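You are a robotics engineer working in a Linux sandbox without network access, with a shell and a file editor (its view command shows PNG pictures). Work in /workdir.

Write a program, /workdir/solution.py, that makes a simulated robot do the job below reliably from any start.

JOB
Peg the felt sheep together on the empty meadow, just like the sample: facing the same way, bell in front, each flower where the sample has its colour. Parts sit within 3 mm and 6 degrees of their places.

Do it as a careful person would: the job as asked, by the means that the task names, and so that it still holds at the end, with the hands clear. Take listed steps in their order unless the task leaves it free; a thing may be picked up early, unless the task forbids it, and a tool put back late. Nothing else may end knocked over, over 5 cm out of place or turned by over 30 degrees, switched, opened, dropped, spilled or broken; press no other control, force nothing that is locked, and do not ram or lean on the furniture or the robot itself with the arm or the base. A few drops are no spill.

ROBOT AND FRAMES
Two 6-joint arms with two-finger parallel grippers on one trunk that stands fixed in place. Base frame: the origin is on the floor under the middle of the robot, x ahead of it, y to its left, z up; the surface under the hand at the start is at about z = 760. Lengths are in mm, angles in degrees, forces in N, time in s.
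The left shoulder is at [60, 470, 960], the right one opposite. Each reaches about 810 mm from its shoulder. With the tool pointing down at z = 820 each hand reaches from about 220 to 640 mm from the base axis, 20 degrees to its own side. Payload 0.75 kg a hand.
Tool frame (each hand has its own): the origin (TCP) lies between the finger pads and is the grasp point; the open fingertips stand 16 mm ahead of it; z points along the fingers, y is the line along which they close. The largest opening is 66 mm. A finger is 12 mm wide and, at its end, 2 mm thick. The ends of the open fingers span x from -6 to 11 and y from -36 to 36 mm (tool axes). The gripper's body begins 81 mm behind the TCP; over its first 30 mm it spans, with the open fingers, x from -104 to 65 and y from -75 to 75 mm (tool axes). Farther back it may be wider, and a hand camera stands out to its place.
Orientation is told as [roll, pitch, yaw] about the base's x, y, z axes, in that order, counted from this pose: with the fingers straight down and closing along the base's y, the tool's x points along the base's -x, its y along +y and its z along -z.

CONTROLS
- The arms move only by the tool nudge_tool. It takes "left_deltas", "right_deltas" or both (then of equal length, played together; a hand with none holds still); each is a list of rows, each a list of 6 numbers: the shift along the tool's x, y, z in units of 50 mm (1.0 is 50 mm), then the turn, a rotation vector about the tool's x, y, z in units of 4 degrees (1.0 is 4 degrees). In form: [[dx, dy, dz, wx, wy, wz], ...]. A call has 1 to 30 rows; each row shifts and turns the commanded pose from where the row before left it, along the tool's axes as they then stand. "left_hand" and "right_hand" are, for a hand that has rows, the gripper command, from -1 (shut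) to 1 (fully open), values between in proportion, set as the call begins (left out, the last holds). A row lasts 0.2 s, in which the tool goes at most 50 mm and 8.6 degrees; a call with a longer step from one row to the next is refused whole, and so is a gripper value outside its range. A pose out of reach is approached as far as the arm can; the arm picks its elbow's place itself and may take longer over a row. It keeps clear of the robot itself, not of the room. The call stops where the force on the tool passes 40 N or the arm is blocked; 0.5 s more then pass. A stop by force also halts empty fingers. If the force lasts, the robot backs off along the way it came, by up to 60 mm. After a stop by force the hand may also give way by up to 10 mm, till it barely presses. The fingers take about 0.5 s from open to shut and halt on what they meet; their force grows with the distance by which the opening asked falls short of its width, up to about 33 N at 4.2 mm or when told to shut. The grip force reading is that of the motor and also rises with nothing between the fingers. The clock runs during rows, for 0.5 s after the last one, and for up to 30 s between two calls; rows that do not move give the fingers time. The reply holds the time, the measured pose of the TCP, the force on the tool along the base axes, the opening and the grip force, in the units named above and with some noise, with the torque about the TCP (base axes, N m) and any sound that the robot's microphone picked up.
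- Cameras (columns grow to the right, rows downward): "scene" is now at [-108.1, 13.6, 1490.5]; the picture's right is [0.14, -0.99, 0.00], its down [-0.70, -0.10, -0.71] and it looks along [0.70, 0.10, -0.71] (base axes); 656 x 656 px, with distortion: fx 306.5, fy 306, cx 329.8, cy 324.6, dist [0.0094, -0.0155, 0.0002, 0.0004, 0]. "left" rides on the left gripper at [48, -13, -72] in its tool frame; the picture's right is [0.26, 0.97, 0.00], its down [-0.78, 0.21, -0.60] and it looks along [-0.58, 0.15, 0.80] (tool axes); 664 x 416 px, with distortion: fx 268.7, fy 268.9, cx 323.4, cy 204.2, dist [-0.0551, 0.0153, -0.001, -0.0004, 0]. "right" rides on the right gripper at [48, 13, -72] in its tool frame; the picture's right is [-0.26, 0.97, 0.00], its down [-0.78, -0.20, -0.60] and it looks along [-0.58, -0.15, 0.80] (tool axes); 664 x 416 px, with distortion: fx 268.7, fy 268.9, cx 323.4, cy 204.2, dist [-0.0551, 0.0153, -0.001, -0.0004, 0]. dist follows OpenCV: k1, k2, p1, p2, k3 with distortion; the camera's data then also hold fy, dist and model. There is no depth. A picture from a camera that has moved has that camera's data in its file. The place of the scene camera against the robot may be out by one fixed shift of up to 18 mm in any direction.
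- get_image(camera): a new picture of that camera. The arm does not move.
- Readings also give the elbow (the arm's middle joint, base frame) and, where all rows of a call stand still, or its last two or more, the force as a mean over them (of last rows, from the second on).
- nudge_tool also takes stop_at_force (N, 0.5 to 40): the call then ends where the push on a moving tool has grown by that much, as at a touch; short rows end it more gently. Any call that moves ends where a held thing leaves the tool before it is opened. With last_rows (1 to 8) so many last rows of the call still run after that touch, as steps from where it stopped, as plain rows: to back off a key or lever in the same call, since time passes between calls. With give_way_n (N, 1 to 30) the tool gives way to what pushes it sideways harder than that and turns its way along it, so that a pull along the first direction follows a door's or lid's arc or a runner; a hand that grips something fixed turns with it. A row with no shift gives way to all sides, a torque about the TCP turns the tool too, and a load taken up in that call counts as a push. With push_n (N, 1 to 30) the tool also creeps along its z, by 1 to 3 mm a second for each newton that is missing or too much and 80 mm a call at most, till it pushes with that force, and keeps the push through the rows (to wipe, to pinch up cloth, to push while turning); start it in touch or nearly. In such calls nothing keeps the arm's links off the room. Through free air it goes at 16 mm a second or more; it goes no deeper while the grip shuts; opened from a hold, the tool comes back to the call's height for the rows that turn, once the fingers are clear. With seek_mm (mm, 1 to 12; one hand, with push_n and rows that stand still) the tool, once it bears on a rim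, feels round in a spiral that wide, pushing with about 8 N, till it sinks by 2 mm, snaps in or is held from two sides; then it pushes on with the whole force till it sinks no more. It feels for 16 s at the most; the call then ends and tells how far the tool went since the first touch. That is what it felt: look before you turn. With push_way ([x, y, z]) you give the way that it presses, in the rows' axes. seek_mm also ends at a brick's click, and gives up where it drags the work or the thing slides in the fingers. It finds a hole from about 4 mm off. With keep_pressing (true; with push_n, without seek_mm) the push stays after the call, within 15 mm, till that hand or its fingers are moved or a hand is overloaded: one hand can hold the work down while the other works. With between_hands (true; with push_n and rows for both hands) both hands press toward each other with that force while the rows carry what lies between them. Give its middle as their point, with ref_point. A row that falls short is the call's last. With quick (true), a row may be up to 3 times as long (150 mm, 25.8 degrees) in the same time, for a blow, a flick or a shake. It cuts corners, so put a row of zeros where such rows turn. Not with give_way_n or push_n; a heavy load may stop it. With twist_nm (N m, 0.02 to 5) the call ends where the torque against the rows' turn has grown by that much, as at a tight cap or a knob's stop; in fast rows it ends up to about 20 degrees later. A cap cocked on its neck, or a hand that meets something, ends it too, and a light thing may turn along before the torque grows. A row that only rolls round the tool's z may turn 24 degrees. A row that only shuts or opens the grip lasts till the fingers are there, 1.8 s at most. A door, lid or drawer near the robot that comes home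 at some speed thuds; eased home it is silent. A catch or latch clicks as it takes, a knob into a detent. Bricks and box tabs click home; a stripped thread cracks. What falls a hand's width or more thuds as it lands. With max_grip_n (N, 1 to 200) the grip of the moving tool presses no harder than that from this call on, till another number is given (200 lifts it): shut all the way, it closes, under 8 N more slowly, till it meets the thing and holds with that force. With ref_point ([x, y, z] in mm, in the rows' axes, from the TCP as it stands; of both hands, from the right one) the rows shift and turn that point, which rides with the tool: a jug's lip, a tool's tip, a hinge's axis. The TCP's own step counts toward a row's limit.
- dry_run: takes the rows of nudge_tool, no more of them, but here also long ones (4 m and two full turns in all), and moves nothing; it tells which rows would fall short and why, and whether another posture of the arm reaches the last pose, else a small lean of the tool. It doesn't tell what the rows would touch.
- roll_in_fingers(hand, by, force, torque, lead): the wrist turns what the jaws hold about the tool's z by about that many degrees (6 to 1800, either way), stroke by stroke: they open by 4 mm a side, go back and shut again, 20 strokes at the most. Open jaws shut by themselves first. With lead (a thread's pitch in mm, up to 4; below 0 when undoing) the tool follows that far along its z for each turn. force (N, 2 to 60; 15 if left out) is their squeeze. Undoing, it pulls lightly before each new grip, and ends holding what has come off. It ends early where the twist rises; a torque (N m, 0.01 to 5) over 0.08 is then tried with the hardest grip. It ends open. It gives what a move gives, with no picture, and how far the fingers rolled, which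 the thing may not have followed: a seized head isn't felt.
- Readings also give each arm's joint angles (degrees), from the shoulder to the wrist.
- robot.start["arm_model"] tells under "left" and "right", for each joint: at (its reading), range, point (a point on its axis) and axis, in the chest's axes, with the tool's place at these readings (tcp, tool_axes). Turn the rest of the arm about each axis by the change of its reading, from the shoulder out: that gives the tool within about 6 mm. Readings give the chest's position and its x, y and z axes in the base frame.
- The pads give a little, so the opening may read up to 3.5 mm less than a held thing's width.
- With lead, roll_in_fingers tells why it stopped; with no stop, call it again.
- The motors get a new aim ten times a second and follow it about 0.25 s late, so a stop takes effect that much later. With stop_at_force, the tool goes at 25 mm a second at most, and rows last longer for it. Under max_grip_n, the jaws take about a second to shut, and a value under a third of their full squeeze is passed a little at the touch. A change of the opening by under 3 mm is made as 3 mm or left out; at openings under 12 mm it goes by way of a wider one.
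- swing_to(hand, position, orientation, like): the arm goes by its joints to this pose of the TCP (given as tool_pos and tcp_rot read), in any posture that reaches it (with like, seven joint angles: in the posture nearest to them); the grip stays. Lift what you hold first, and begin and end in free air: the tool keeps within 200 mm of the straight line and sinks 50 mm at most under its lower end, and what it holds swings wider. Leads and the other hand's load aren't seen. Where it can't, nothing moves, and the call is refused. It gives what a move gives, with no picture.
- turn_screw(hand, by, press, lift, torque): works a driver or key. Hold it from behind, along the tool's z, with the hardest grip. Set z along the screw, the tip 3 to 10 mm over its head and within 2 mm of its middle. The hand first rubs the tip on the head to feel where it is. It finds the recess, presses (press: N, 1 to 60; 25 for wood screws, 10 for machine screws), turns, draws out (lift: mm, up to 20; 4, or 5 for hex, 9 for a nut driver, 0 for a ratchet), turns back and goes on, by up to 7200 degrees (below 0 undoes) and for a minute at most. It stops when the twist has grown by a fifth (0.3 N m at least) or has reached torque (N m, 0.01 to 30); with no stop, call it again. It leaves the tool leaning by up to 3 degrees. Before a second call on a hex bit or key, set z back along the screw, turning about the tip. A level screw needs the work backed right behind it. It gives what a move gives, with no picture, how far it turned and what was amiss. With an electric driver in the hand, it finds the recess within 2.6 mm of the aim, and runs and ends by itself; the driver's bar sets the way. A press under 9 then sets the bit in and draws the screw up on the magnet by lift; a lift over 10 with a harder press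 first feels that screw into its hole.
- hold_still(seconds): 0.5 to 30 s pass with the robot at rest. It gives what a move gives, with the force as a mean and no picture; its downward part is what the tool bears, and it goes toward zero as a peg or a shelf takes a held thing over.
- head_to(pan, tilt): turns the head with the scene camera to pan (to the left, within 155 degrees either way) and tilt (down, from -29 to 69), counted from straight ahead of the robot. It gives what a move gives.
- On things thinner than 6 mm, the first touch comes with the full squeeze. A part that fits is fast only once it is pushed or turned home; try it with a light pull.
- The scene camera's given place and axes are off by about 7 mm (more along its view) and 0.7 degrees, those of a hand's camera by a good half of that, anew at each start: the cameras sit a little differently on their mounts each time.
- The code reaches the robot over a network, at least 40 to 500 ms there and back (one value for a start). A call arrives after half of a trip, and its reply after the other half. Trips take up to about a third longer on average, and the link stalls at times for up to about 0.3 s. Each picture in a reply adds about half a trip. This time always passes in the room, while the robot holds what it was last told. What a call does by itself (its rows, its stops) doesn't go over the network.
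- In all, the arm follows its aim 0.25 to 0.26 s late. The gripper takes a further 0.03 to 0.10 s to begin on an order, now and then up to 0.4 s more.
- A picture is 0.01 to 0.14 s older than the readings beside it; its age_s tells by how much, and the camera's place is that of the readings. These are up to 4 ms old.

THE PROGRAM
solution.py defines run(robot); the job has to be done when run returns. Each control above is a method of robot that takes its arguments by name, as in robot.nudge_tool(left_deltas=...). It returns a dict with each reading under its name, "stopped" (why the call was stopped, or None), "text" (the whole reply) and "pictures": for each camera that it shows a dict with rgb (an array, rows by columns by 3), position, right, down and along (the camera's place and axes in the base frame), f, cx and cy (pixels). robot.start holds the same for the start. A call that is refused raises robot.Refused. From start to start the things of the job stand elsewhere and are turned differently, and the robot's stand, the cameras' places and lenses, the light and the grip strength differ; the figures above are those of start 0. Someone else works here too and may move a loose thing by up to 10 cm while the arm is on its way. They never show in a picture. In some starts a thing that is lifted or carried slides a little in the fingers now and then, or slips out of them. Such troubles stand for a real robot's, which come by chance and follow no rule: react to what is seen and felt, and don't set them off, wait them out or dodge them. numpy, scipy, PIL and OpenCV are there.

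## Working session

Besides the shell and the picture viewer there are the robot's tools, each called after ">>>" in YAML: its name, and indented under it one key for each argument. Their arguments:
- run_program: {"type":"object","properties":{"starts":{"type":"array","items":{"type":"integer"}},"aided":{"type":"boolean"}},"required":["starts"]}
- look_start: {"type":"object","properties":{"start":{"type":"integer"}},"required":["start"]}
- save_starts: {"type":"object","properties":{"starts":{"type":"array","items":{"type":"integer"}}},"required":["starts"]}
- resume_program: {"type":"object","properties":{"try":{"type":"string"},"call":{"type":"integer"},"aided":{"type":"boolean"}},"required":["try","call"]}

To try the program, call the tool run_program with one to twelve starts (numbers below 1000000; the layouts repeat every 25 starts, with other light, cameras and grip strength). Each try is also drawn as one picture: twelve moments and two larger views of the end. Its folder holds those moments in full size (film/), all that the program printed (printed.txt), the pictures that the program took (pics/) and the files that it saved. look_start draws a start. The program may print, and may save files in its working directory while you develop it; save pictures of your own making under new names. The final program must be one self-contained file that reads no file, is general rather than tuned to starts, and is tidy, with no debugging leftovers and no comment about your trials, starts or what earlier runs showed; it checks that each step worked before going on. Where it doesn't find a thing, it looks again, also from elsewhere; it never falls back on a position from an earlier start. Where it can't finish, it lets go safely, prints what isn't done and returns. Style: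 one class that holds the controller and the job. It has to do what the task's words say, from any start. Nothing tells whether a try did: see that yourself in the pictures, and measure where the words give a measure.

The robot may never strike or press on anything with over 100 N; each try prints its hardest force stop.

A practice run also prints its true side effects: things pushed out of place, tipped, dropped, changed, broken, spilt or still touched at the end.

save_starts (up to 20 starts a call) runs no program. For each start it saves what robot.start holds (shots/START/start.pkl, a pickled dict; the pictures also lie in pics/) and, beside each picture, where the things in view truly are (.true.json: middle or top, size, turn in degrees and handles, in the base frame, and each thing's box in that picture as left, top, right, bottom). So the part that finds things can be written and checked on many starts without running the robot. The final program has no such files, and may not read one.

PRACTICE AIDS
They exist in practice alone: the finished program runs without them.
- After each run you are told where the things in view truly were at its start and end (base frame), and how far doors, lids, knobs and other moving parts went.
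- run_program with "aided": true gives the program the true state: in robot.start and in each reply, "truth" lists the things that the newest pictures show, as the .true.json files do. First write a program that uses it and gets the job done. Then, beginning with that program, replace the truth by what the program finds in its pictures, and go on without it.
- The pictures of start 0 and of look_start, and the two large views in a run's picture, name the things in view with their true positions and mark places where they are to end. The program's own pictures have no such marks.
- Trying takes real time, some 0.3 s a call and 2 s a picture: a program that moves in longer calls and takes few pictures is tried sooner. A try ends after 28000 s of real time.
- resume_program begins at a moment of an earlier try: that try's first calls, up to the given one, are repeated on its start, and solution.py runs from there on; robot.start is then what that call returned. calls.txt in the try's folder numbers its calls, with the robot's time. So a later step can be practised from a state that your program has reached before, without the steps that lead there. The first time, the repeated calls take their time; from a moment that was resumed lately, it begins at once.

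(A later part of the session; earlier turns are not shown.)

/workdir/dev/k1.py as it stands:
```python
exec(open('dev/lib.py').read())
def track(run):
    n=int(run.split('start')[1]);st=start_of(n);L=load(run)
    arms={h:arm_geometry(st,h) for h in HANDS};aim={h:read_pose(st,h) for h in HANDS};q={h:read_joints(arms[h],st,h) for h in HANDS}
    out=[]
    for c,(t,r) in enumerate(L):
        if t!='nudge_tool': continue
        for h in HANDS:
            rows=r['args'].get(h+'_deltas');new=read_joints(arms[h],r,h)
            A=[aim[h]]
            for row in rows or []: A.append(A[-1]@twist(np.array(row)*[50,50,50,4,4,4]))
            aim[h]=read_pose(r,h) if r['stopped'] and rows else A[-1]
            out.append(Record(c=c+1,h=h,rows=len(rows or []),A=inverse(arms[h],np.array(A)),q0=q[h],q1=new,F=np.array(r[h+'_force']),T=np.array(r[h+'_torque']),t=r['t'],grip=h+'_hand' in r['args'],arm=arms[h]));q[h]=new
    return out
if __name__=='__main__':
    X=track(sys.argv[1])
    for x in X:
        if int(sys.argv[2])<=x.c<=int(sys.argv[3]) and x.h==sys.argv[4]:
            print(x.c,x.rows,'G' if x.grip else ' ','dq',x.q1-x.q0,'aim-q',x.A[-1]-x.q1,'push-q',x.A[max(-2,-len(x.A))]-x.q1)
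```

```bash
cd /workdir; cat src/a_geom.py; cat dev/e10.py | sed -n 1,150p; cat dev/trace.py dev/mk.sh dev/k2.py
```

```text
"""Peg the felt sheep together on the empty meadow, like the sample.

Lengths are in mm, angles in degrees, poses are 4 x 4 matrices in the base frame.
"""
import contextlib
import functools
import itertools
from types import SimpleNamespace as Record

import cv2
import numpy as np
from scipy import ndimage
from scipy.optimize import least_squares
from scipy.spatial import ConvexHull
from scipy.spatial.transform import Rotation

TABLE = 760.0
HANDS = ("left", "right")
OTHER = {"left": "right", "right": "left"}
FULL_OPEN = 66.0


# ---------------------------------------------------------------- geometry

def shift(x=0.0, y=0.0, z=0.0):
    pose = np.eye(4)
    pose[:3, 3] = x, y, z
    return pose


def turn(axis, angle):
    """Rotation about one axis; an array of angles gives an array of poses."""
    angle = np.radians(angle)
    i, j = {"x": (1, 2), "y": (2, 0), "z": (0, 1)}[axis]
    pose = np.zeros(np.shape(angle) + (4, 4)) + np.eye(4)
    pose[..., i, i] = pose[..., j, j] = np.cos(angle)
    pose[..., j, i] = np.sin(angle)
    pose[..., i, j] = -np.sin(angle)
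    return pose


def twist(six):
    """Pose from a shift and a rotation vector."""
    pose = shift(*six[:3])
    pose[:3, :3] = Rotation.from_rotvec(np.radians(six[3:])).as_matrix()
    return pose


def untwist(pose):
    return np.r_[pose[:3, 3], np.degrees(Rotation.from_matrix(pose[:3, :3]).as_rotvec())]


def inv(pose):
    return np.linalg.inv(pose)


def carry(pose, points):
    """Points (n x 3) moved by one pose, or by each of an array of poses."""
    return np.asarray(points, float) @ np.swapaxes(pose[..., :3, :3], -1, -2) + (
        pose[..., None, :3, 3] if pose.ndim > 2 else pose[:3, 3])


def norm(vectors):
    return np.linalg.norm(vectors, axis=-1)


def wrap(angle):
    return (angle + 180.0) % 360.0 - 180.0


def heading(vector):
    return np.degrees(np.arctan2(vector[1], vector[0]))


def angle_between(a, b):
    return np.degrees(np.arccos(np.clip(np.sum(a * b, -1) / norm(a) / norm(b), -1, 1)))


def difference(pose, reference):
    """Shift and rotation, in base axes, that lead from the reference to the pose."""
    return np.r_[pose[:3, 3] - reference[:3, 3], untwist(pose @ inv(reference))[3:]]


def blend(a, b, share):
    step = difference(b, a) * share
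    return shift(*(a[:3, 3] + step[:3])) @ twist(np.r_[0, 0, 0, step[3:]]) @ shift(*-a[:3, 3]) @ a


def align(model, seen):
    """The level pose that lays the model's points best on those seen, and how far each is then off."""
    model, seen = (np.asarray(points, float)[:, :2] @ [1, 1j] for points in (model, seen))
    spin = np.exp(1j * np.angle(np.vdot(model - model.mean(), seen - seen.mean())))
    origin = seen.mean() - spin * model.mean()
    return shift(origin.real, origin.imag, TABLE) @ turn("z", np.angle(spin, True)), np.abs(origin + spin * model - seen)


def cheapest(bounds, extra, limit=500):
    """The index and the cost of the best choice, each of which costs its bound and an extra that is slow to find."""
    best = (None, np.inf)
    for k in np.argsort(bounds)[:limit]:
        if bounds[k] >= best[1]:
            break
        cost = bounds[k] + extra(k)
        if cost < best[1]:
            best = (k, cost)
    return best


def pointing(azimuth, lean, spin=0.0):
    """Tool orientation: the fingers lean from straight down toward the azimuth."""
    return turn("z", azimuth) @ turn("y", -np.asarray(lean)) @ turn("z", spin) @ turn("y", 180.0)


# ---------------------------------------------------------------- arm kinematics

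def arm_geometry(start, hand):
    """Link lengths and joint ranges of a six-joint arm with a spherical wrist."""
    model = start["arm_model"][hand]
    points = np.array(model["point"]) + start["chest position"]
    shoulder, elbow, wrist = points[1], points[3], points[5]
    bend = angle_between(elbow - shoulder, wrist - elbow) - model["at"][3]
    return Record(
        shoulder=shoulder, upper=norm(elbow - shoulder), fore=norm(wrist - elbow), crank=-bend,
        tool=norm(np.array(model["tcp"]) + start["chest position"] - wrist),
        sense=np.sign(model["axis"][0][2]), range=np.array(model["range"])[[0, 1, 3, 4, 5, 6]])


def forward(arm, joints):
    """Frames of the elbow, the wrist and the tool."""
    q = np.moveaxis(np.asarray(joints, float), -1, 0)
    elbow = (shift(*arm.shoulder) @ turn("z", arm.sense * q[0]) @ turn("y", q[1] + arm.crank)
             @ shift(z=arm.upper))
    wrist = elbow @ turn("y", q[2] - arm.crank) @ shift(z=arm.fore)
    tool = (wrist @ turn("z", arm.sense * q[3]) @ turn("y", q[4]) @ turn("z", arm.sense * q[5])
            @ shift(z=arm.tool))
    return elbow, wrist, tool


def inverse(arm, tool):
    """Joint angles with the elbow up and the wrist bent down; NaN where out of reach."""
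    reach = tool[..., :3, 3] - arm.tool * tool[..., :3, 2] - arm.shoulder
    azimuth = np.degrees(np.arctan2(reach[..., 1], reach[..., 0]))
    with np.errstate(invalid="ignore"):
        bend = np.arccos((norm(reach) ** 2 - arm.upper ** 2 - arm.fore ** 2) / (2 * arm.upper * arm.fore))
    upper = np.degrees(np.arctan2(norm(reach[..., :2]), reach[..., 2])
                       - np.arctan2(arm.fore * np.sin(bend), arm.upper + arm.fore * np.cos(bend)))
    bend = np.degrees(bend)
    rest = turn("y", -upper - bend) @ turn("z", -azimuth) @ tool
    return np.stack([
        arm.sense * azimuth, upper - arm.crank, bend + arm.crank,
        arm.sense * np.degrees(np.arctan2(rest[..., 1, 2], rest[..., 0, 2])),
        np.degrees(np.arccos(np.clip(rest[..., 2, 2], -1, 1))),
        arm.sense * np.degrees(np.arctan2(rest[..., 2, 1], -rest[..., 2, 0]))], -1)


def read_pose(reply, hand):
    roll, pitch, yaw = reply[hand + "_tcp_rot"]
    return (shift(*reply[hand + "_tool_pos"]) @ turn("z", yaw) @ turn("y", pitch) @ turn("x", roll)
            @ turn("y", 180.0))


def read_joints(arm, reply, hand):
    """The joint angles that agree best with the rounded readings of both the joints and the tool."""
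    joints = np.delete(reply[hand + "_joint angles"], 2)
    here, *moved = forward(arm, joints + np.r_[np.zeros((1, 6)), 0.01 * np.eye(6)])[2]
    weights = np.array([1, 1, 1, 0.7, 0.7, 0.7])
    rows = np.array([difference(pose, here) * weights / 0.01 for pose in moved]).T
    return joints + np.linalg.solve(rows.T @ rows + 2 * np.eye(6),
                                    rows.T @ (difference(read_pose(reply, hand), here) * weights))
import time,traceback
NOTES=open('notes.txt','w')
def say(*a): print(*a,file=NOTES,flush=True)
def lean(P): return angle_between(P[:3,2],np.array(DOWN))
def hook(name,after=None,before=None):
    old=getattr(SheepBuilder,name)
    def new(b,*a,**k):
        if before: before(b,*a)
        r=old(b,*a,**k)
        if after: after(b,r,*a)
        return r
    setattr(SheepBuilder,name,new)
def _look(b,v,hand): v.index=sum(t.startswith('pic') for t,_ in b.robot.log)-1;b.lastview=v
hook('look',_look)
def T_(b): return f"[t{b.robot.last['t']:.0f} c{len(b.robot.log)}]"
def keep(b):
    r=b.robot;b.robot=None;lv=b.__dict__.pop('lastview',None);s=dumps(b);b.robot=r;b.lastview=lv
    r.states.append((len(r.log),s))
def _adv(b,seat): keep(b);b.robot.save();say(T_(b),'SEAT',seat.kind,b.seats.index(seat),'try',seat.tries)
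hook('advance',before=_adv)
hook('pick',before=lambda b,w:say(T_(b),' pick',w.part.kind,w.hand,f'lean {lean(w.pose):.0f}/{lean(w.part.pose@w.pose):.0f} w {w.width:.1f} cost {w.cost:.1f}','rest' if w.rest else '',w.part.pose[:3,3].round()),after=lambda b,r,w:r or say('  moved'))
_rec=recognise
def recognise(views,shape,poses,scene,*a,**k):
    r=_rec(views,shape,poses,scene,*a,**k);recognise.last=r;return r
_spot=SheepBuilder.spot
def spot(b,views,part,*a):
    p=part.pose
    try: _spot(b,views,part,*a)
    finally:
        f=recognise.last;say(f'  spot r {f.rating:.2f} m {f.match:.2f} n {f.count}',difference(f.pose,p).round(1));snap(b.robot,'spot '+part.kind,views,[f],b.scene_round(p[:3,3],part),(p@part.pivot)[:3,3])
SheepBuilder.spot=spot
def _grip(b,r,hand,opening):
    if opening==0: say(T_(b),'  grip',b.arms[hand].opening,b.robot.last[hand+'_grip_force'],'F',b.robot.last[hand+'_force'],'q',b.arms[hand].joints.round())
    elif abs(b.arms[hand].opening-min(opening,66))>2: say('  open',opening,b.arms[hand].opening)
hook('grip',_grip)
def _hold0(b,hand): b.h0=b.arms[hand].holds.in_hand
def _hold(b,r,hand):
    p=b.arms[hand].holds;say('  hold',untwist(inv(p.pivot)@inv(b.h0)@p.in_hand@p.pivot).round(1),b.arms[hand].opening);snap(b.robot,'hold '+p.kind,[b.lastview],[p],[],(p.pose@p.pivot)[:3,3])
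hook('check_hold',_hold,_hold0)
hook('held_way',lambda b,w,*a:say(f'  onward {w.cost:.1f}',getattr(w,'rest',None) and (w.rest.pose[:3,3].round(),bool(w.rest.seat))))
def _meas0(b,hand,seat,part): b.m0=(seat_pose(seat),getattr(part,'in_hand',None));b.cur=(seat,part)
def truth_of(b,kind): return [(t['centre'],t['yaw'],t['tilt']) for t in (b.robot.truth or []) if kind in t['name']]
def _meas(b,views,hand,seat,part):
    held=b.arms[hand].holds;rel=untwist(inv(seat_pose(seat)@shift(*seat.tip)@shift(z=seat.depth*bool(held)))@part.pose@shift(*seat.tip))
    say(T_(b),f'  meas m {part.match:.2f} n {part.count} seat',difference(seat_pose(seat),b.m0[0]).round(1),*(['hand',untwist(inv(part.pivot)@inv(b.m0[1])@part.in_hand@part.pivot).round(1)] if held else []),'rel',rel.round(1))
    snap(b.robot,('meas ' if held else 'left ')+part.kind,views,[seat.base.part,part]+[t for t in b.group_of(seat) if t is not seat.base.part and t is not part],[],mouth(seat,8))
hook('measure',_meas,_meas0)
def _edge(b,r,hand,point,targets,*a):
    say('   edge',(carry(b.tool_at(hand),point)-targets[-1]).round(1),'dz',round(targets[-1][2]-targets[0][2],1),'F',b.robot.last[hand+'_force'])
hook('edge',_edge)
hook('viewpoint',lambda b,r,*a:say(f'  view {r[1]:.1f}'))
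hook('let_go',before=lambda b:say(T_(b),'LETGO',{h:(a.opening,bool(a.holds)) for h,a in b.arms.items()}))
def _stock(b,views,*a):
    say(T_(b),'STOCK',''.join('#' if s.part else '.' for s in b.seats),[(p.kind,round(getattr(p,'rating',0),2)) for p in b.loose if getattr(p,'rating',0)<.5],'missing',[k for k in KINDS if b.wanted(k)>0]);b.robot.save()
hook('take_stock',_stock)
_ti=Trouble.__init__
def _tinit(s,*a): _ti(s,*a);say('TROUBLE',*a)
Trouble.__init__=_tinit
class Quit(BaseException): pass
LIMIT=6
def _att(b,*a):
    if sum(s.tries for s in b.seats)-sum(bool(s.part) for s in b.seats)>LIMIT+4: raise Quit
hook('attempt',before=_att)
_run=run;_print=print
def run(robot):
    global print
    R=Logged(robot);t0=time.time()
    print=lambda *a,**k:_print(*a,**k) if k else _print(*a,file=NOTES,flush=True)
    try: _run(R)
    except Quit: say('QUIT')
    except Exception: say(traceback.format_exc())
    finally: say('END',R.last['t'],time.time()-t0);R.save()

def drive(b,hand,aims,**kw):
    arm=b.arms[hand];rows=[];aim=arm.aim
    for pose in forward(arm,aims)[2]:
        rows.append((untwist(inv(aim)@pose)/[50,50,50,4,4,4]).tolist());aim=pose
    for first in range(0,len(rows),30):
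        reply=b.robot.nudge_tool(**{hand+'_deltas':rows[first:first+30]},**kw);b.note(reply)
    arm.aim=aim
    return reply
def solve(b,hand,point,targets):
    joints,path=b.arms[hand].joints,[]
    for target in targets:
        for _ in range(2):
            here,*moved=carry(b.tool_at(hand,joints+np.r_[np.zeros((1,6)),0.01*np.eye(6)[FINE_JOINTS]]),[point])[:,0]
            joints=joints+np.linalg.solve((moved-here).T/0.01,target-here)@np.eye(6)[FINE_JOINTS]
        path.append(joints)
SheepBuilder.edge=lambda b,hand,point,targets,free=True:b.follow(hand,solve(b,hand,point,targets),free=free)
def insert(b,hand,seat,symmetry):
    arm=b.arms[hand];part=arm.holds;R=b.robot
    tool=lambda height:shift(z=height)@seat_pose(seat)@symmetry@inv(part.in_hand)
    off=lambda:carry(part.pose,seat.tip)-mouth(seat)
    point=lambda:carry(part.in_hand,seat.tip)
    F=lambda:R.last[hand+'_force']
    def lead(heights,free=False): b.edge(hand,point(),[mouth(seat,h) for h in heights],free)
    def hover(n):
        for k in range(n):
            lead([2],True)
            if norm(off()[:2])<0.7 and off()[2]>0.5: break
    def press(offsets):
        path=solve(b,hand,point(),mouth(seat)+np.array(offsets))
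        way=np.sign(np.diff(np.vstack([arm.joints,path]),axis=0).round(3));way[:,1]=1
        drive(b,hand,np.vstack([path+arm.sag+way*JOINT_FRICTION,path[-1]+arm.sag]))
    def spiral(r,turns,per,z):
        a=np.arange(turns*per+1)/per*2*np.pi;rr=r*np.sqrt(np.linspace(0.1,1,len(a)))
        return np.c_[rr*np.cos(a),rr*np.sin(a),np.full(len(a),z)]
    down=[(0,0,1),(0,0,-1),(0,0,-2.5)]
    def peck4(): hover(3);lead([1,-1,-4])
    def peck7(): hover(1);lead([1,-1,-4,-7])
    def circle(): hover(1);press(np.r_[down,spiral(2.5,3,5,-4),[(0,0,-4)]*2])
    def wide(): hover(1);press(np.r_[down,spiral(4.5,4,5,-6),[(0,0,-6)]*2])
    def builtin(**kw):
        hover(1);way=(b.tool_at(hand)[:3,:3].T@DOWN).tolist();q0=arm.joints
        r=R.nudge_tool(**{hand+'_deltas':[[0.]*6]*3},push_way=way,**kw);b.note(r)
        say('     ',[l for l in r['text'].split(chr(10)) if not l.startswith(('left_','right_','chest','head','t:')) and 'allow' not in l],r['stopped'])
        arm.aim=forward(arm,arm.joints+arm.sag)[2]
    def seek(): builtin(push_n=3,seek_mm=3)
    b.travel(hand,b.above(hand,tool(seat.depth),25));b.straight(hand,tool(seat.depth+9));b.watch(hand,seat);b.measure(hand,seat,part)
    for name,f in [(f.__name__,f) for f in (peck4,circle,peck7,wide)*3+(seek,)*2*(part.kind=='leg' or b.alt)]:
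        if name=='seek' and getattr(b,'sought',0): pass
        b.straight(hand,shift(z=max(0,3-off()[2]))@b.tool_at(hand),3,free=False)
        b.straight(hand,tool(seat.depth+4),3);b.measure(hand,seat,part)
        if not np.isfinite(room_cost(relief(b.things),tool(0),part.width,RELEASE_PLAY,10)[0]): break
        t0=R.last['t'];h0=part.in_hand;s0=seat_pose(seat);log=[]
        for k in range(5 if name!='seek' else 1):
            f();log.append((off().round(1).tolist(),F()[2]))
            if off()[2]<-2.2: break
        b.measure(hand,seat,part)
        say('RESULT',part.kind,name,k+1,'in' if off()[2]<-1.5 else 'out',f"t {R.last['t']-t0:.0f} lean {lean(b.tool_at(hand)):.0f} w {arm.opening} turn {untwist(inv(h0)@part.in_hand)[4]:.1f} base {norm((seat_pose(seat)-s0)[:2,3]):.1f}",log)
    R.save()
    if part.kind=='leg': raise Quit
    for k in range(5):
        if off()[2]<-2.2: break
        circle()
    lead(np.linspace(off()[2],-seat.depth,5)[1:]);b.release(hand,part.width+RELEASE_PLAY);b.loose.remove(part);seat.part=part;part.pose=seat_pose(seat);part.floor=seat_floor(seat)
    raise Next
class Next(Exception): pass
SheepBuilder.insert=insert
LIKELY=0.25
def work(b):
    b.take_stock(b.begin());b.alt=False
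    hard=int(b.robot.start['left_tool_pos'][0]*10)%2
    for c in COLOURS: KINDS[c].squeeze=15 if hard else 6
    say('squeeze',KINDS['pink'].squeeze)
    for seat in (b.seats[5],b.seats[0]):
        try: b.advance(seat)
        except Next: pass
SheepBuilder.work=work
import time,traceback
NOTES=open('notes.txt','w')
def say(*a): print(*a,file=NOTES,flush=True)
def lean(P): return angle_between(P[:3,2],np.array(DOWN))
def hook(name,after=None,before=None):
    old=getattr(SheepBuilder,name)
    def new(b,*a,**k):
        if before: before(b,*a)
        r=old(b,*a,**k)
        if after: after(b,r,*a)
        return r
    setattr(SheepBuilder,name,new)
def _look(b,v,hand): v.index=sum(t.startswith('pic') for t,_ in b.robot.log)-1;b.lastview=v
hook('look',_look)
def T_(b): return f"[t{b.robot.last['t']:.0f} c{len(b.robot.log)}]"
def keep(b):
    r=b.robot;b.robot=None;lv=b.__dict__.pop('lastview',None);s=dumps(b);b.robot=r;b.lastview=lv
    r.states.append((len(r.log),s))
def _adv(b,seat): keep(b);b.robot.save();say(T_(b),'SEAT',seat.kind,b.seats.index(seat),'try',seat.tries)
hook('advance',before=_adv)
hook('pick',before=lambda b,w:say(T_(b),' pick',w.part.kind,w.hand,f'lean {lean(w.pose):.0f}/{lean(w.part.pose@w.pose):.0f} w {w.width:.1f} cost {w.cost:.1f}','rest' if w.rest else '',w.part.pose[:3,3].round()),after=lambda b,r,w:r or say('  moved'))
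_rec=recognise
def recognise(views,shape,poses,scene,*a,**k):
    r=_rec(views,shape,poses,scene,*a,**k);recognise.last=r;return r
_spot=SheepBuilder.spot
def spot(b,views,part,*a):
    p=part.pose
    try: _spot(b,views,part,*a)
    finally:
        f=recognise.last;say(f'  spot r {f.rating:.2f} m {f.match:.2f} n {f.count}',difference(f.pose,p).round(1));snap(b.robot,'spot '+part.kind,views,[f],b.scene_round(p[:3,3],part),(p@part.pivot)[:3,3])
SheepBuilder.spot=spot
def _grip(b,r,hand,opening):
    if opening==0: say(T_(b),'  grip',b.arms[hand].opening,b.robot.last[hand+'_grip_force'],'F',b.robot.last[hand+'_force'],'q',b.arms[hand].joints.round())
    elif abs(b.arms[hand].opening-min(opening,66))>2: say('  open',opening,b.arms[hand].opening)
hook('grip',_grip)
def _hold0(b,hand): b.h0=b.arms[hand].holds.in_hand
def _hold(b,r,hand):
    p=b.arms[hand].holds;say('  hold',untwist(inv(p.pivot)@inv(b.h0)@p.in_hand@p.pivot).round(1),b.arms[hand].opening);snap(b.robot,'hold '+p.kind,[b.lastview],[p],[],(p.pose@p.pivot)[:3,3])
hook('check_hold',_hold,_hold0)
hook('held_way',lambda b,w,*a:say(f'  onward {w.cost:.1f}',getattr(w,'rest',None) and (w.rest.pose[:3,3].round(),bool(w.rest.seat))))
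def _meas0(b,hand,seat,part): b.m0=(seat_pose(seat),getattr(part,'in_hand',None));b.cur=(seat,part)
def truth_of(b,kind): return [(t['centre'],t['yaw'],t['tilt']) for t in (b.robot.truth or []) if kind in t['name']]
def _meas(b,views,hand,seat,part):
    held=b.arms[hand].holds;rel=untwist(inv(seat_pose(seat)@shift(*seat.tip)@shift(z=seat.depth*bool(held)))@part.pose@shift(*seat.tip))
    say(T_(b),f'  meas m {part.match:.2f} n {part.count} seat',difference(seat_pose(seat),b.m0[0]).round(1),*(['hand',untwist(inv(part.pivot)@inv(b.m0[1])@part.in_hand@part.pivot).round(1)] if held else []),'rel',rel.round(1))
    snap(b.robot,('meas ' if held else 'left ')+part.kind,views,[seat.base.part,part]+[t for t in b.group_of(seat) if t is not seat.base.part and t is not part],[],mouth(seat,8))
hook('measure',_meas,_meas0)
def _edge(b,r,hand,point,targets,*a):
    say('   edge',(carry(b.tool_at(hand),point)-targets[-1]).round(1),'dz',round(targets[-1][2]-targets[0][2],1),'F',b.robot.last[hand+'_force'])
hook('edge',_edge)
hook('viewpoint',lambda b,r,*a:say(f'  view {r[1]:.1f}'))
hook('let_go',before=lambda b:say(T_(b),'LETGO',{h:(a.opening,bool(a.holds)) for h,a in b.arms.items()}))
def _stock(b,views,*a):
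    say(T_(b),'STOCK',''.join('#' if s.part else '.' for s in b.seats),[(p.kind,round(getattr(p,'rating',0),2)) for p in b.loose if getattr(p,'rating',0)<.5],'missing',[k for k in KINDS if b.wanted(k)>0]);b.robot.save()
hook('take_stock',_stock)
_ti=Trouble.__init__
def _tinit(s,*a): _ti(s,*a);say('TROUBLE',*a)
Trouble.__init__=_tinit
class Quit(BaseException): pass
LIMIT=6
def _att(b,*a):
    if sum(s.tries for s in b.seats)-sum(bool(s.part) for s in b.seats)>LIMIT+4: raise Quit
hook('attempt',before=_att)
_run=run;_print=print
def run(robot):
    global print
    R=Logged(robot);t0=time.time()
    print=lambda *a,**k:_print(*a,**k) if k else _print(*a,file=NOTES,flush=True)
    try: _run(R)
    except Quit: say('QUIT')
    except Exception: say(traceback.format_exc())
    finally: say('END',R.last['t'],time.time()-t0);R.save()
#!/bin/bash
cd /workdir; cat src/*.py dev/logger.py $1 > solution.py; python3 -c "import ast;ast.parse(open('solution.py').read())"
import sys;sys.argv=['x'];__name__='m'
exec(open('dev/k1.py').read())
def grav(arm,q):
    """lever-type gravity terms: torque on each joint from unit masses at elbow, wrist, tool"""
    P=[np.array([f[:3,3] for f in forward(arm,q+d)]) for d in np.r_[np.zeros((1,6)),0.01*np.eye(6)]]
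    return np.array([(p-P[0])[:,2]/0.01*57.3/1000 for p in P[1:]])  # 6 x 3
for run in ('015_start0','015_start2','015_start6','017_start11','017_start4'):
    XX=track(run);L=load(run)
    for h in HANDS:
        stop=min([c+1 for c,(t,r) in enumerate(L) if r.get('stopped') or 'out of reach' in r.get('text','')]+[9999])
        X=[x for x in XX if x.h==h and x.rows and not x.grip and x.c<stop and np.abs(x.q1-x.q0).max()>3 and np.abs(x.A[-2]-x.A[-3]).max()<1e-6 and np.isfinite(x.A).all()]
        if len(X)<15: continue
        arm=X[0].arm;A=forward(arm,np.array([x.A[-1] for x in X]))[2];Q=np.array([x.q1 for x in X]);G=np.array([grav(arm,q) for q in Q])
        W=np.array([(x.A[-2]-x.A[-1]) for x in X])/JOINT_FRICTION
        c0=read_pose(start_of(int(run.split('start')[1])),h)[:3,3]
        def res(p):
            a=inverse(arm,shift(*c0)@twist(p[:6])@shift(*-c0)@A)
            sag=np.zeros_like(Q);sag[:,1]=G[:,1]@p[6:9];sag[:,2]=G[:,2,1:]@p[9:11];sag[:,3]=G[:,3,2]*p[11];sag[:,4]=G[:,4,2]*p[12]
            return np.nan_to_num(a-Q-sag+W*p[13:19])
        s=least_squares(lambda p:res(p).ravel(),np.zeros(19),loss='soft_l1',f_scale=.2)
        r=res(s.x);r0=np.array([x.A[-1]-x.q1 for x in X])
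        print(run,h,len(X),'raw sd',r0.std(0),'fit sd',r.std(0),'\n    T',s.x[:6],'g',s.x[6:13],'fr',s.x[13:], 'rot0',start_of(int(run.split('start')[1]))[h+'_tcp_rot'])
```

```bash
cd /workdir; cat src/b_shapes.py
```

```text
# ---------------------------------------------------------------- shapes
# A shape is a list of convex pieces. A piece with a facing is a mark or a hole's mouth on another.

class Thing(Record):
    """A record that is equal to itself alone."""
    __eq__, __ne__, __hash__ = object.__eq__, object.__ne__, object.__hash__


def piece(points, stuff, facing=None, on=0, trust=1.0, like=None):
    points = np.array(points, float)
    centre = (points.min(0) + points.max(0)) / 2
    solid = facing is None
    return Record(points=points, stuff=stuff, like=like or stuff, on=on, trust=trust, solid=solid, cloud=None,
                  facing=None if solid else np.array(facing, float), centre=centre,
                  radius=norm(points - centre).max(),
                  planes=np.unique(ConvexHull(points).equations.round(4), axis=0) if solid else None)


def ring(a, b=None, z=0.0, x=0.0, y=0.0, count=20):
    angle = np.linspace(0, 2 * np.pi, count, endpoint=False)
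    grow = 2 / (1 + np.cos(np.pi / count))
    return np.c_[x + grow * a * np.cos(angle), y + grow * (b or a) * np.sin(angle), np.full(count, z)]


def turned(*profile, x=0.0, y=0.0):
    """Points of a round body from (height, radius) pairs."""
    return np.concatenate([ring(radius, z=z, x=x, y=y) for z, radius in profile])


def squared(*profile, x=0.0, y=0.0):
    """Points of a four-sided body from (height, half length, half width) triples."""
    return np.array([(x + i * a, y + j * b, z) for z, a, b in profile for i in (-1, 1) for j in (-1, 1)])


def ovoid(radii, centre=(0, 0, 0), power=2.0, count=140):
    k = np.arange(count) + 0.5
    z = 1 - 2 * k / count
    ways = np.c_[np.sqrt(1 - z * z) * np.cos(2.39996 * k), np.sqrt(1 - z * z) * np.sin(2.39996 * k), z]
    ways /= np.sum(np.abs(ways) ** power, 1)[:, None] ** (1 / power)
    return ways * (1 + 1.7 / count) * radii + centre


def place(shape, pose, doubt=(3, 3, 3, 3, 3, 3), floor=-np.inf):
    """A shape at a pose that may be out by the doubt, in the axes of its pivot; what lies below the floor is hidden."""
    return Thing(shape=shape, pose=pose, doubt=np.array(doubt, float), pivot=shift(*shape[0].centre), floor=floor)


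def squashed(shape, middle, axis, factor):
    """A shape pressed flatter along an axis."""
    return [piece(old.points + np.outer((old.points - middle) @ axis, axis) * (factor - 1),
                  old.stuff, old.facing, old.on, old.trust, old.like) for old in shape]


def cloud(thing):
    """Points spread over a thing's surface, in the base frame."""
    solids = [piece for piece in thing.shape if piece.solid]
    for piece in solids:
        if piece.cloud is None:
            gap = np.clip(piece.radius / 12, 3, 9)
            patches = []
            for corners in piece.points[ConvexHull(piece.points).simplices]:
                steps = int(norm(corners - np.roll(corners, 1, 0)).max() / gap * 1.5) + 1
                i, j = np.triu_indices(steps + 1)
                patches.append(np.c_[i, j - i, steps - j] @ corners / steps)
            points = np.concatenate(patches)
            piece.cloud = points[np.unique(np.round(points / gap), axis=0, return_index=True)[1]]
    return carry(thing.pose, np.concatenate([piece.cloud for piece in solids]))


def clearance(shape, pose, points, enough=40.0):
    """Least distance between a shape at this pose and the points; below zero where they overlap."""
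    local = carry(inv(pose), points)
    least = enough
    for piece in shape:
        if piece.solid:
            near = local[np.sum((local - piece.centre) ** 2, 1) < (piece.radius + max(least, 0)) ** 2]
            if len(near):
                least = min(least, (near @ piece.planes[:, :3].T + piece.planes[:, 3]).max(1).min())
    return least


def lowest(shape, poses):
    return (poses[..., 2, :3] @ np.concatenate([piece.points for piece in shape]).T).min(-1) + poses[..., 2, 3]


@functools.lru_cache(None)
def gripper(opening):
    """The gripper about the point between its fingers; the first four pieces are the fingers."""
    tip = [(x, y, FINGERTIP) for x in (-5, 5) for y in (0, 1.7)]
    middle = [(-16.3, 3, -16), (13.8, 3, -16), (-14, 15.5, -16), (11.4, 15.3, -16)]
    root = [(x, y, z) for x, z in ((-33, -52), (-27, -82), (33, -45), (27, -82)) for y in (5, 29)]
    fingers = [piece((np.array(points) + [0, opening / 2, 0]) * [1, side, 1], stuff, like="finger")
               for side in (1, -1) for points, stuff in ((tip + middle, "finger"), (middle + root, None))]
    return fingers + GRIPPER_BODY


FINGERTIP = 16.0
GRIPPER_BODY = [piece(points, None, like="finger") for points in (
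    squared((-81, 33, 76), (-112, 40, 76), x=-3),
    squared((-112, 30, 28), (-220, 34, 34), x=-3),
    squared((-62, 14, 24), (-98, 20, 24), x=48),
    squared((-106, 12, 24), (-125, 38, 24), (-162, 38, 24), x=-70) + np.repeat([[-25, 0, 0], [0, 0, 0]], [4, 8], 0))]
FOREARM = [piece(turned((-330, 42), (30, 42)), None, like="finger")]
UP, DOWN = (0, 0, 1), (0, 0, -1)
LEG_HOLES = [(8 + i * 19, 14 + j * 11) for i in (-1, 1) for j in (-1, 1)]
FLOWER_HOLES = [(-54, -12), (-24, -35), (14, -38), (48, -25)]
MEADOW_TOP = 20.0
MEADOW = [
    piece(np.r_[ring(68.6, 51, z=MEADOW_TOP, count=40), ring(70.1, 52.5, z=17.9, count=40)], "grass", trust=0.2),
    piece(np.r_[ring(75, 57, count=30), ring(75, 57, z=16, count=30)], None, like="bark")
] + [piece(ring(radius, z=MEADOW_TOP, x=x, y=y), "not grass", UP)
     for holes, radius in ((LEG_HOLES, 6.0), (FLOWER_HOLES, 3.45)) for x, y in holes]


def mark(stuff, centre, azimuth, rise, points, on=0, trust=1.0):
    """A flat mark on a piece, looking toward this azimuth and this high above the level."""
    frame = shift(*centre) @ turn("z", azimuth) @ turn("y", 90 - rise)
    return piece(carry(frame, points), stuff, frame[:3, 2], on, trust)


def on_skull(points):
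    """These points, lifted or lowered onto the top of the head."""
    inside = 1 - np.sum(((points[:, :2] - SKULL_CENTRE[:2]) / SKULL_RADII[:2]) ** 2, 1)
    return np.c_[points[:, :2], SKULL_CENTRE[2] + SKULL_RADII[2] * np.sqrt(inside)]


def flower(colour):
    petal = ovoid((4.2, 4.7, 4.2), (7.5, 0, 37.4), count=50)
    return [piece(turned((0, 2.4), (0.8, 2.9), (36, 2.9)), "stem")] + [
        piece(carry(turn("z", angle), petal), colour, trust=0.4) for angle in range(0, 360, 60)
    ] + [piece(ovoid((5, 5, 4.5), (0, 0, 38.5), count=50), None, like=colour)]


NECK, TAIL = -27.6, 32.5
SKULL_CENTRE, SKULL_RADII = np.array([3.9, 0, 15.9]), np.array([24.3, 18.2, 19.1])
CROWN, EAR_SLOT = -2.0, (12.9, 9.6)
LEG = [piece(turned((0, 3.8), (2.6, 5.5), (53.4, 5.5), (56, 3.8)), "black")]
BODY = [
    piece(ovoid((44.1, 27.6, 22.2), (0, 0, 21.2), 3.9, 200), "wool", trust=0.1),
    piece(squared((46, 4.4, 4.4), (69.6, 4.4, 4.4), (70.5, 3.8, 3.8), x=NECK), "peg"),
    piece(turned((40, 14), (46, 14), x=NECK), None, like="wool"),
    mark("pit", (TAIL, 0, 42.5), 0, 78, ring(3.3, count=12))]
COLLAR = [
    piece(turned((0, 14), (1, 15), (7.7, 15), (8.7, 14)), "red", trust=0.5),
    piece(ovoid((4, 4, 4), (-18.6, 0, 4.5), count=80), "gold"),
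    piece(squared((8.7, 4.7, 4.7)), "pit", UP)]
HEAD = [
    piece(np.maximum(ovoid(SKULL_RADII, SKULL_CENTRE), [-99, -99, 0]), "black", trust=0.4),
    piece(np.r_[ovoid((5.5, 9.8, 10.3), (-21.7, 0, 10.2)), ovoid((12.4, 14.4, 12.9), (-8.7, 0, 13.9))],
          "black", trust=0.4),
    piece(on_skull(ring(3.3, x=CROWN, count=12)), "pit", (-0.2, 0, 1)),
    mark("skin", (-26.9, 0, 13.8), 180, 20, ring(4.4, count=12), on=1)
] + [piece(on_skull(squared((0, 4.2, 2.5), x=EAR_SLOT[0], y=side * EAR_SLOT[1])), "pit", (0.1, 0.6 * side, 0.8))
     for side in (1, -1)
     ] + [mark("white", (-10.4, 12.1 * side, 23.2), 123 * side, 24, ring(4.6, count=12)) for side in (1, -1)]
EAR = [
    piece(carry(shift(0, 11.8, 14.3) @ turn("x", -3.3), ovoid((7.8, 14.6, 5.0), power=2.2)), "black", trust=0.6),
    piece(squared((0, 3.3, 1.4), (1.3, 3.9, 2.0), (14, 3.9, 2.0)), "black"),
    mark("skin", (0, 14.7, 18.3), 90, 86.7, ring(9.4, 4.1, count=16))]
TUFT = [
    piece(ovoid((9.7, 9.7, 9.2), (0, 0, 19.7)), "wool", trust=0.2),
    piece(turned((0, 2.4), (0.8, 2.9), (14, 2.9)), "peg")]
COLOURS = ("yellow", "pink", "blue", "orange")
SHAPES = dict(leg=LEG, body=BODY, collar=COLLAR, head=HEAD, ear=EAR, tuft=TUFT,
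              **{colour: flower(colour) for colour in COLOURS})
SIGN = [piece(squared((0, 45, 18.3), (36, 45, 0.5)), "wool", trust=0.5)]
RACK_TOP, RACK_FLOOR = 14.0, 4.0
RACK_WIDE_HOLES = [(x, y) for x in (0, 38) for y in (-20, 20)]
RACK_FLOWER_HOLES = [(x, y) for x in (117, 159) for y in (-20, 20)]
RACK_NARROW_HOLES = [(75, -20), (75, 20)] + RACK_FLOWER_HOLES
RACK = [piece(squared((0, 114, 40), (RACK_TOP, 114, 40), x=60), None, like="rack")] + [
    piece(ring(radius, z=RACK_TOP, x=x, y=y), "pit", UP)
    for holes, radius in ((RACK_WIDE_HOLES, 6.0), (RACK_NARROW_HOLES, 3.45)) for x, y in holes]
RACKED = ("leg",) + COLOURS

# For each kind of part: the stuff, middle and radius of its main blob, the turn about its axis after which it looks
# the same (0: any), the force it is gripped with, and the pitch and roll in which it usually rests or may fall.
KINDS = dict(
    body=Record(stuff="wool", middle=(0, 0, 21), radius=28, period=360, squeeze=20,
                usual=[(0, 0)], fallen=[(0, 90), (0, -90), (90, 0), (-90, 0), (-155, 0)]),
    **{colour: Record(stuff=colour, middle=(0, 0, 37), radius=10, period=60, squeeze=6,
                      usual=[(0, 0)], fallen=[(0, 78), (180, 0)]) for colour in COLOURS},
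    collar=Record(stuff="red", middle=(0, 0, 5), radius=14, period=360, squeeze=8, usual=[(0, 0)], fallen=[(0, 90)]),
    head=Record(stuff="black", middle=(0, 0, 15), radius=18, period=360, squeeze=15, usual=[(0, 0)],
                fallen=[(0, 90), (0, -90), (0, 180), (-20, 0), (0, 45), (0, -45), (0, 135), (0, -135)]),
    leg=Record(stuff="black", middle=(0, 0, 32), radius=6, period=0, squeeze=20, usual=[(0, 0)], fallen=[(90, 0)]),
    ear=Record(stuff="black", middle=(0, 10, 13), radius=9, period=360, squeeze=8,
               usual=[(12.6, -28.4), (-12.6, -28.4)], fallen=[(0, 0), (0, 180), (90, 0), (-90, 0)]),
    tuft=Record(stuff="wool", middle=(0, 0, 19.7), radius=9, period=0, squeeze=6, usual=[(0, 0)], fallen=[(70, 0)]))


def resting(kind, tilts, spot, level, step=20):
    """Poses in which a part of this kind may rest on a level with its main blob over a spot."""
    info, poses = KINDS[kind], []
    for pitch, roll in tilts:
        period = info.period if (pitch, roll) in ((0, 0), (180, 0)) else 360
        for yaw in np.arange(0, max(period, 1), step):
            pose = turn("z", yaw) @ turn("x", roll) @ turn("y", pitch)
            poses.append(shift(*(spot[:2] - carry(pose, info.middle)[:2]), level - lowest(SHAPES[kind], pose)) @ pose)
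    return poses


def merged(things, frame):
    """One shape, in this frame, made of several things; what lies below their floors is cut off."""
    shape = []
    for thing in things:
        first = len(shape)
        for old in thing.shape:
            points = carry(thing.pose, old.points)
            if old.solid and points[:, 2].max() > thing.floor + 1:
                points[:, 2] = np.maximum(points[:, 2], thing.floor - 2)
            facing = None if old.solid else frame[:3, :3].T @ thing.pose[:3, :3] @ old.facing
            shape.append(piece(carry(inv(frame), points), old.stuff, facing, old.on + first, old.trust, old.like))
    return shape


def move_with(things, pose):
    """Let the first of these things go to this pose, and the others with it."""
    motion = pose @ inv(things[0].pose)
    for thing in things:
        thing.pose = motion @ thing.pose


def new_seat(kind, base, offset, depth, peck=3.5, tip=(0, 0, 0)):
    """A place for a part: its pose on a base, how deep it goes, how deep it is tried, and where its peg or hole is."""
    return Thing(kind=kind, base=base, offset=offset, depth=depth, peck=peck, tip=np.array(tip, float), part=None, tries=0)


def sheep_seats(ground, colours, facing):
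    """The seats of all parts on the seat that holds the meadow, in stages; within a stage the order is free."""
    body = new_seat("body", ground, shift(*np.mean(LEG_HOLES, 0), 50) @ turn("z", facing), 12, 5)
    head = new_seat("head", body, shift(NECK - 10, 0, 54.5), 16, 4, (10, 0, 0))
    return [[*(new_seat("leg", ground, shift(*hole, 6), 14) for hole in LEG_HOLES),
             *(new_seat(colour, ground, shift(*hole, 6), 14) for colour, hole in zip(colours, FLOWER_HOLES))],
            [body], [new_seat("tuft", body, shift(TAIL, 0, 32), 10.5)],
            [new_seat("collar", body, shift(NECK, 0, 45.5), 25, 5)], [head],
            [new_seat("ear", head, shift(EAR_SLOT[0], side * EAR_SLOT[1], 22.7) @ turn("z", 90 - 90 * side), 8)
             for side in (1, -1)],
            [new_seat("tuft", head, shift(CROWN, 0, 22), 12)]]


def seat_pose(seat):
    """Where a seat's part belongs, going by the nearest part below it that is there."""
    return (seat.base.part.pose if seat.base.part else seat_pose(seat.base)) @ seat.offset


def stand_in(seat):
    return place(SHAPES[seat.kind], seat_pose(seat))


def symmetries(kind):
    """The turns about its axis after which a part looks the same."""
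    return turn("z", np.arange(0, 360, KINDS[kind].period or 15))


def mouth(seat, height=0.0):
    """The place where a part's peg or hole first meets its seat, or this high above it."""
    return carry(seat_pose(seat), seat.tip + [0, 0, seat.depth + height])


def seat_floor(seat):
    """The height below which a seated part is hidden."""
    return seat_pose(seat)[2, 3] + seat.depth + 2 if seat.kind in RACKED + ("ear", "tuft") else -np.inf


def seat_error(seat, pose):
    """How far, in mm and in degrees, a part at this pose is from its seat."""
    error = inv(seat_pose(seat)) @ pose
    keyed = KINDS[seat.kind].period == 360
    middle = np.array(KINDS[seat.kind].middle) * (0.5 if seat.kind in COLOURS else 1)
    return norm(carry(error, middle) - middle), norm(untwist(error)[3:]) if keyed else angle_between(error[:3, 2], UP)


def grasp_set(kind):
    """Poses of the tool on a part, with their widths and costs.

    A contact is a point between the pads, the azimuths toward which the tool may lean, the width, a cost, and the
    places of the point on the pads: how far from their tips and how far below their middle."""
    every = range(0, 360, 15)
    contacts = {
        "leg": [((0, 0, 47), every, 11, 0, ((11, 0), (6, 0), (3.5, 0)))],
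        "flower": [((0, 0, 37.4), range(0, 360, 60), 22, 0, ((9, 0), (5, 0))),
                   ((0, 0, 37.4), range(30, 360, 60), 23.4, 0.5, ((9, 0), (5, 0)))],
        "body": [((x, 0, 24), (0, 180), 55, abs(x) / 30, ((14, 0),)) for x in (0, -10, 10)],
        "collar": [((0, 0, 4.4), [a for a in every if abs(a % 180 - 90) > 35], 30, 0, ((3, 0), (3, 3))),
                   ((0, 0, 4.4), (60, 120, 240, 300), 30, 1.0, ((3, 0), (3, 3))),
                   ((-3.8, 0, 4.4), (90, 270), 37.6, 1.5, ((3, 0), (3, 3)))],
        "head": [((4, 0, 17), (0, 180), 36, 0, ((11, 0), (6, 0))),
                 ((4, 0, 17), (12, -12, 168, 192), 36.5, 0.6, ((11, 0), (6, 0))),
                 ((0.5, 0, 13), (90, 270), 55, 1.0, ((8, 0),))],
        "ear": [((0, 9.5, 14.4), (90, 270), 15.6, 0, ((6, 0), (3.5, 0), (3, 2.5))),
                ((0, 10, 14.4), (75, 105, 255, 285), 16.5, 0.6, ((6, 0), (3.5, 0), (3, 2.5))),
                ((0, 11.8, 14.3), (0, 180, 10, -10, 170, 190), 29, 1.0, ((3, 0), (3, 2.5)))],
        "tuft": [((0, 0, 19.7), every, 19.4, 0, ((6.5, 0), (4, 0)))],
    }["flower" if kind in COLOURS else kind]
    rows = [(shift(*point) @ pointing(azimuth, lean) @ shift(-rise, 0, bite - FINGERTIP), point, width,
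             cost + 0.3 * pads.index((bite, rise)))
            for point, azimuths, width, cost, pads in contacts
            for azimuth, lean, (bite, rise) in itertools.product(azimuths, range(0, 180, 5), pads)]
    if kind == "ear":
        for (pitch, roll), azimuth, lean in itertools.product(KINDS[kind].usual, every, range(0, 70, 10)):
            level = turn("y", -pitch) @ turn("x", -roll) @ pointing(azimuth, lean)
            rows.append((shift(0, 11, 14) @ level @ shift(-2, 0, 4 - FINGERTIP), (0, 11, 14),
                         np.ptp(EAR[0].points @ level[:3, 1]), 2.0))
    rows += [(pose @ turn("z", 180), *rest) for pose, *rest in rows]
    return Record(**dict(zip(("pose", "point", "width", "cost"), map(np.array, zip(*rows)))))


GRASPS = {kind: grasp_set(kind) for kind in KINDS}


# ---------------------------------------------------------------- room for the gripper

CELL, MARGINS = 0.5, (0.5, 1.5, 3.0, 5.5, 10.0, 15.0)


def relief(things):
    """Maps of how high these things stand, each grown by one of the margins."""
    solids = [(carry(thing.pose, piece.points)[:, :2], piece.planes @ inv(thing.pose))
              for thing in things for piece in thing.shape if piece.solid]
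    corners = np.concatenate([points for points, _ in solids])
    origin = corners.min(0) - 20
    heights = np.zeros(((corners.max(0) + 20 - origin) / CELL).astype(int), np.float32)
    for points, planes in solids:
        window = tuple(slice(int(span.min()), int(span.max()) + 1) for span in (points - origin).T / CELL)
        slope = np.where(np.abs(planes[:, 2]) < 1e-6, 1e-6, planes[:, 2])
        levels = -((origin + CELL * (np.stack(np.mgrid[window], -1) + 0.5)) @ planes[:, :2].T + planes[:, 3]) / slope
        top, bottom = levels[..., slope > 0].min(-1), levels[..., slope < 0].max(-1)
        heights[window] = np.maximum(heights[window], top * (top > bottom))
    maps = [heights]
    for step in np.diff(MARGINS, prepend=0):
        disc = cv2.getStructuringElement(cv2.MORPH_ELLIPSE, (round(2 * step / CELL) + 1,) * 2)
        maps.append(cv2.dilate(maps[-1], disc) + np.float32(step))
    return Record(origin=origin, maps=np.stack(maps[1:], -1))


def headroom(land, points):
    """For each margin, how far a set of points could sink before it comes that near to the things of a relief."""
    cells = np.clip(((points[..., :2] - land.origin) / CELL).astype(int), 0, np.array(land.maps.shape[:2]) - 1)
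    return (points[..., 2:].astype(np.float32) - land.maps[cells[..., 0], cells[..., 1]]).min(-2)


def thinned(shape, gap):
    points = cloud(place(shape, np.eye(4)))
    return points[np.unique(np.round(points / gap), axis=0, return_index=True)[1]]


FINGER_POINTS = np.r_[np.linspace((-5, 0, FINGERTIP), (5, 0, FINGERTIP), 5),
                      np.linspace((-5, 1.7, FINGERTIP), (5, 1.7, FINGERTIP), 5),
                      thinned(gripper(0)[:1], 3), thinned(gripper(0)[1:2], 10)]
BODY_POINTS = thinned(GRIPPER_BODY, 18)


def finger_points(poses, openings):
    points = FINGER_POINTS + np.multiply.outer(openings, [[0, 0.5, 0]])
    return carry(poses, np.concatenate([points, points * [1, -1, 1]], -2))


def withdrawn(poses, distance):
    """The tool raised by a distance, in the plane of its pads."""
    up = np.array(UP) - poses[..., :3, 1] * poses[..., 2:3, 1]
    moved = poses.copy()
    moved[..., :3, 3] += distance * up / norm(up)[..., None]
    return moved


def room_cost(land, poses, widths, play, spare=0.0):
    """What it costs that things are near the gripper as it holds these widths and opens by the play.

    It may stay higher by up to the spare; how much higher it has to stay is given too."""
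    opened = np.minimum(widths + play, FULL_OPEN)
    points = np.concatenate([finger_points(poses, widths - 2), finger_points(poses, opened),
                             finger_points(withdrawn(poses, 14), opened)], -2)
    fingers, body = headroom(land, points)[..., :4], headroom(land, carry(poses, BODY_POINTS))[..., 3:]
    short = np.maximum(0, -np.minimum(fingers[..., 0], body[..., 0]))
    near = -np.concatenate([fingers[..., 1:], body[..., 1:]], -1) - short[..., None]
    cost = np.clip(near / np.diff(MARGINS), 0, 1) @ [0.8, 0.5, 0.2, 1.0, 0.4] + 2.5 * short / max(spare, 1)
    return np.where((short <= spare) & (points[..., 2].min(-1) > TABLE + 0.4), cost, np.inf), short


def few(grasps, costs, count=60):
    """The cheapest of these grasps, with these costs."""
    chosen = [k for k in np.argsort(costs)[:count] if np.isfinite(costs[k])]
    return Record(pose=grasps.pose[chosen], point=grasps.point[chosen], width=grasps.width[chosen], cost=costs[chosen])


def least(costs, extra=0.0):
    """The least of the costs of both hands."""
    return min((each + extra).min(initial=np.inf) for each in costs.values())


def best_way(part, grasps, costs):
    """The cheapest of the grasps of both hands."""
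    hand = min(costs, key=lambda hand: costs[hand].min(initial=np.inf))
    k = np.argmin(costs[hand])
    return Record(part=part, hand=hand, pose=grasps[hand].pose[k], point=grasps[hand].point[k],
                  width=grasps[hand].width[k], cost=costs[hand][k], rest=None)
```

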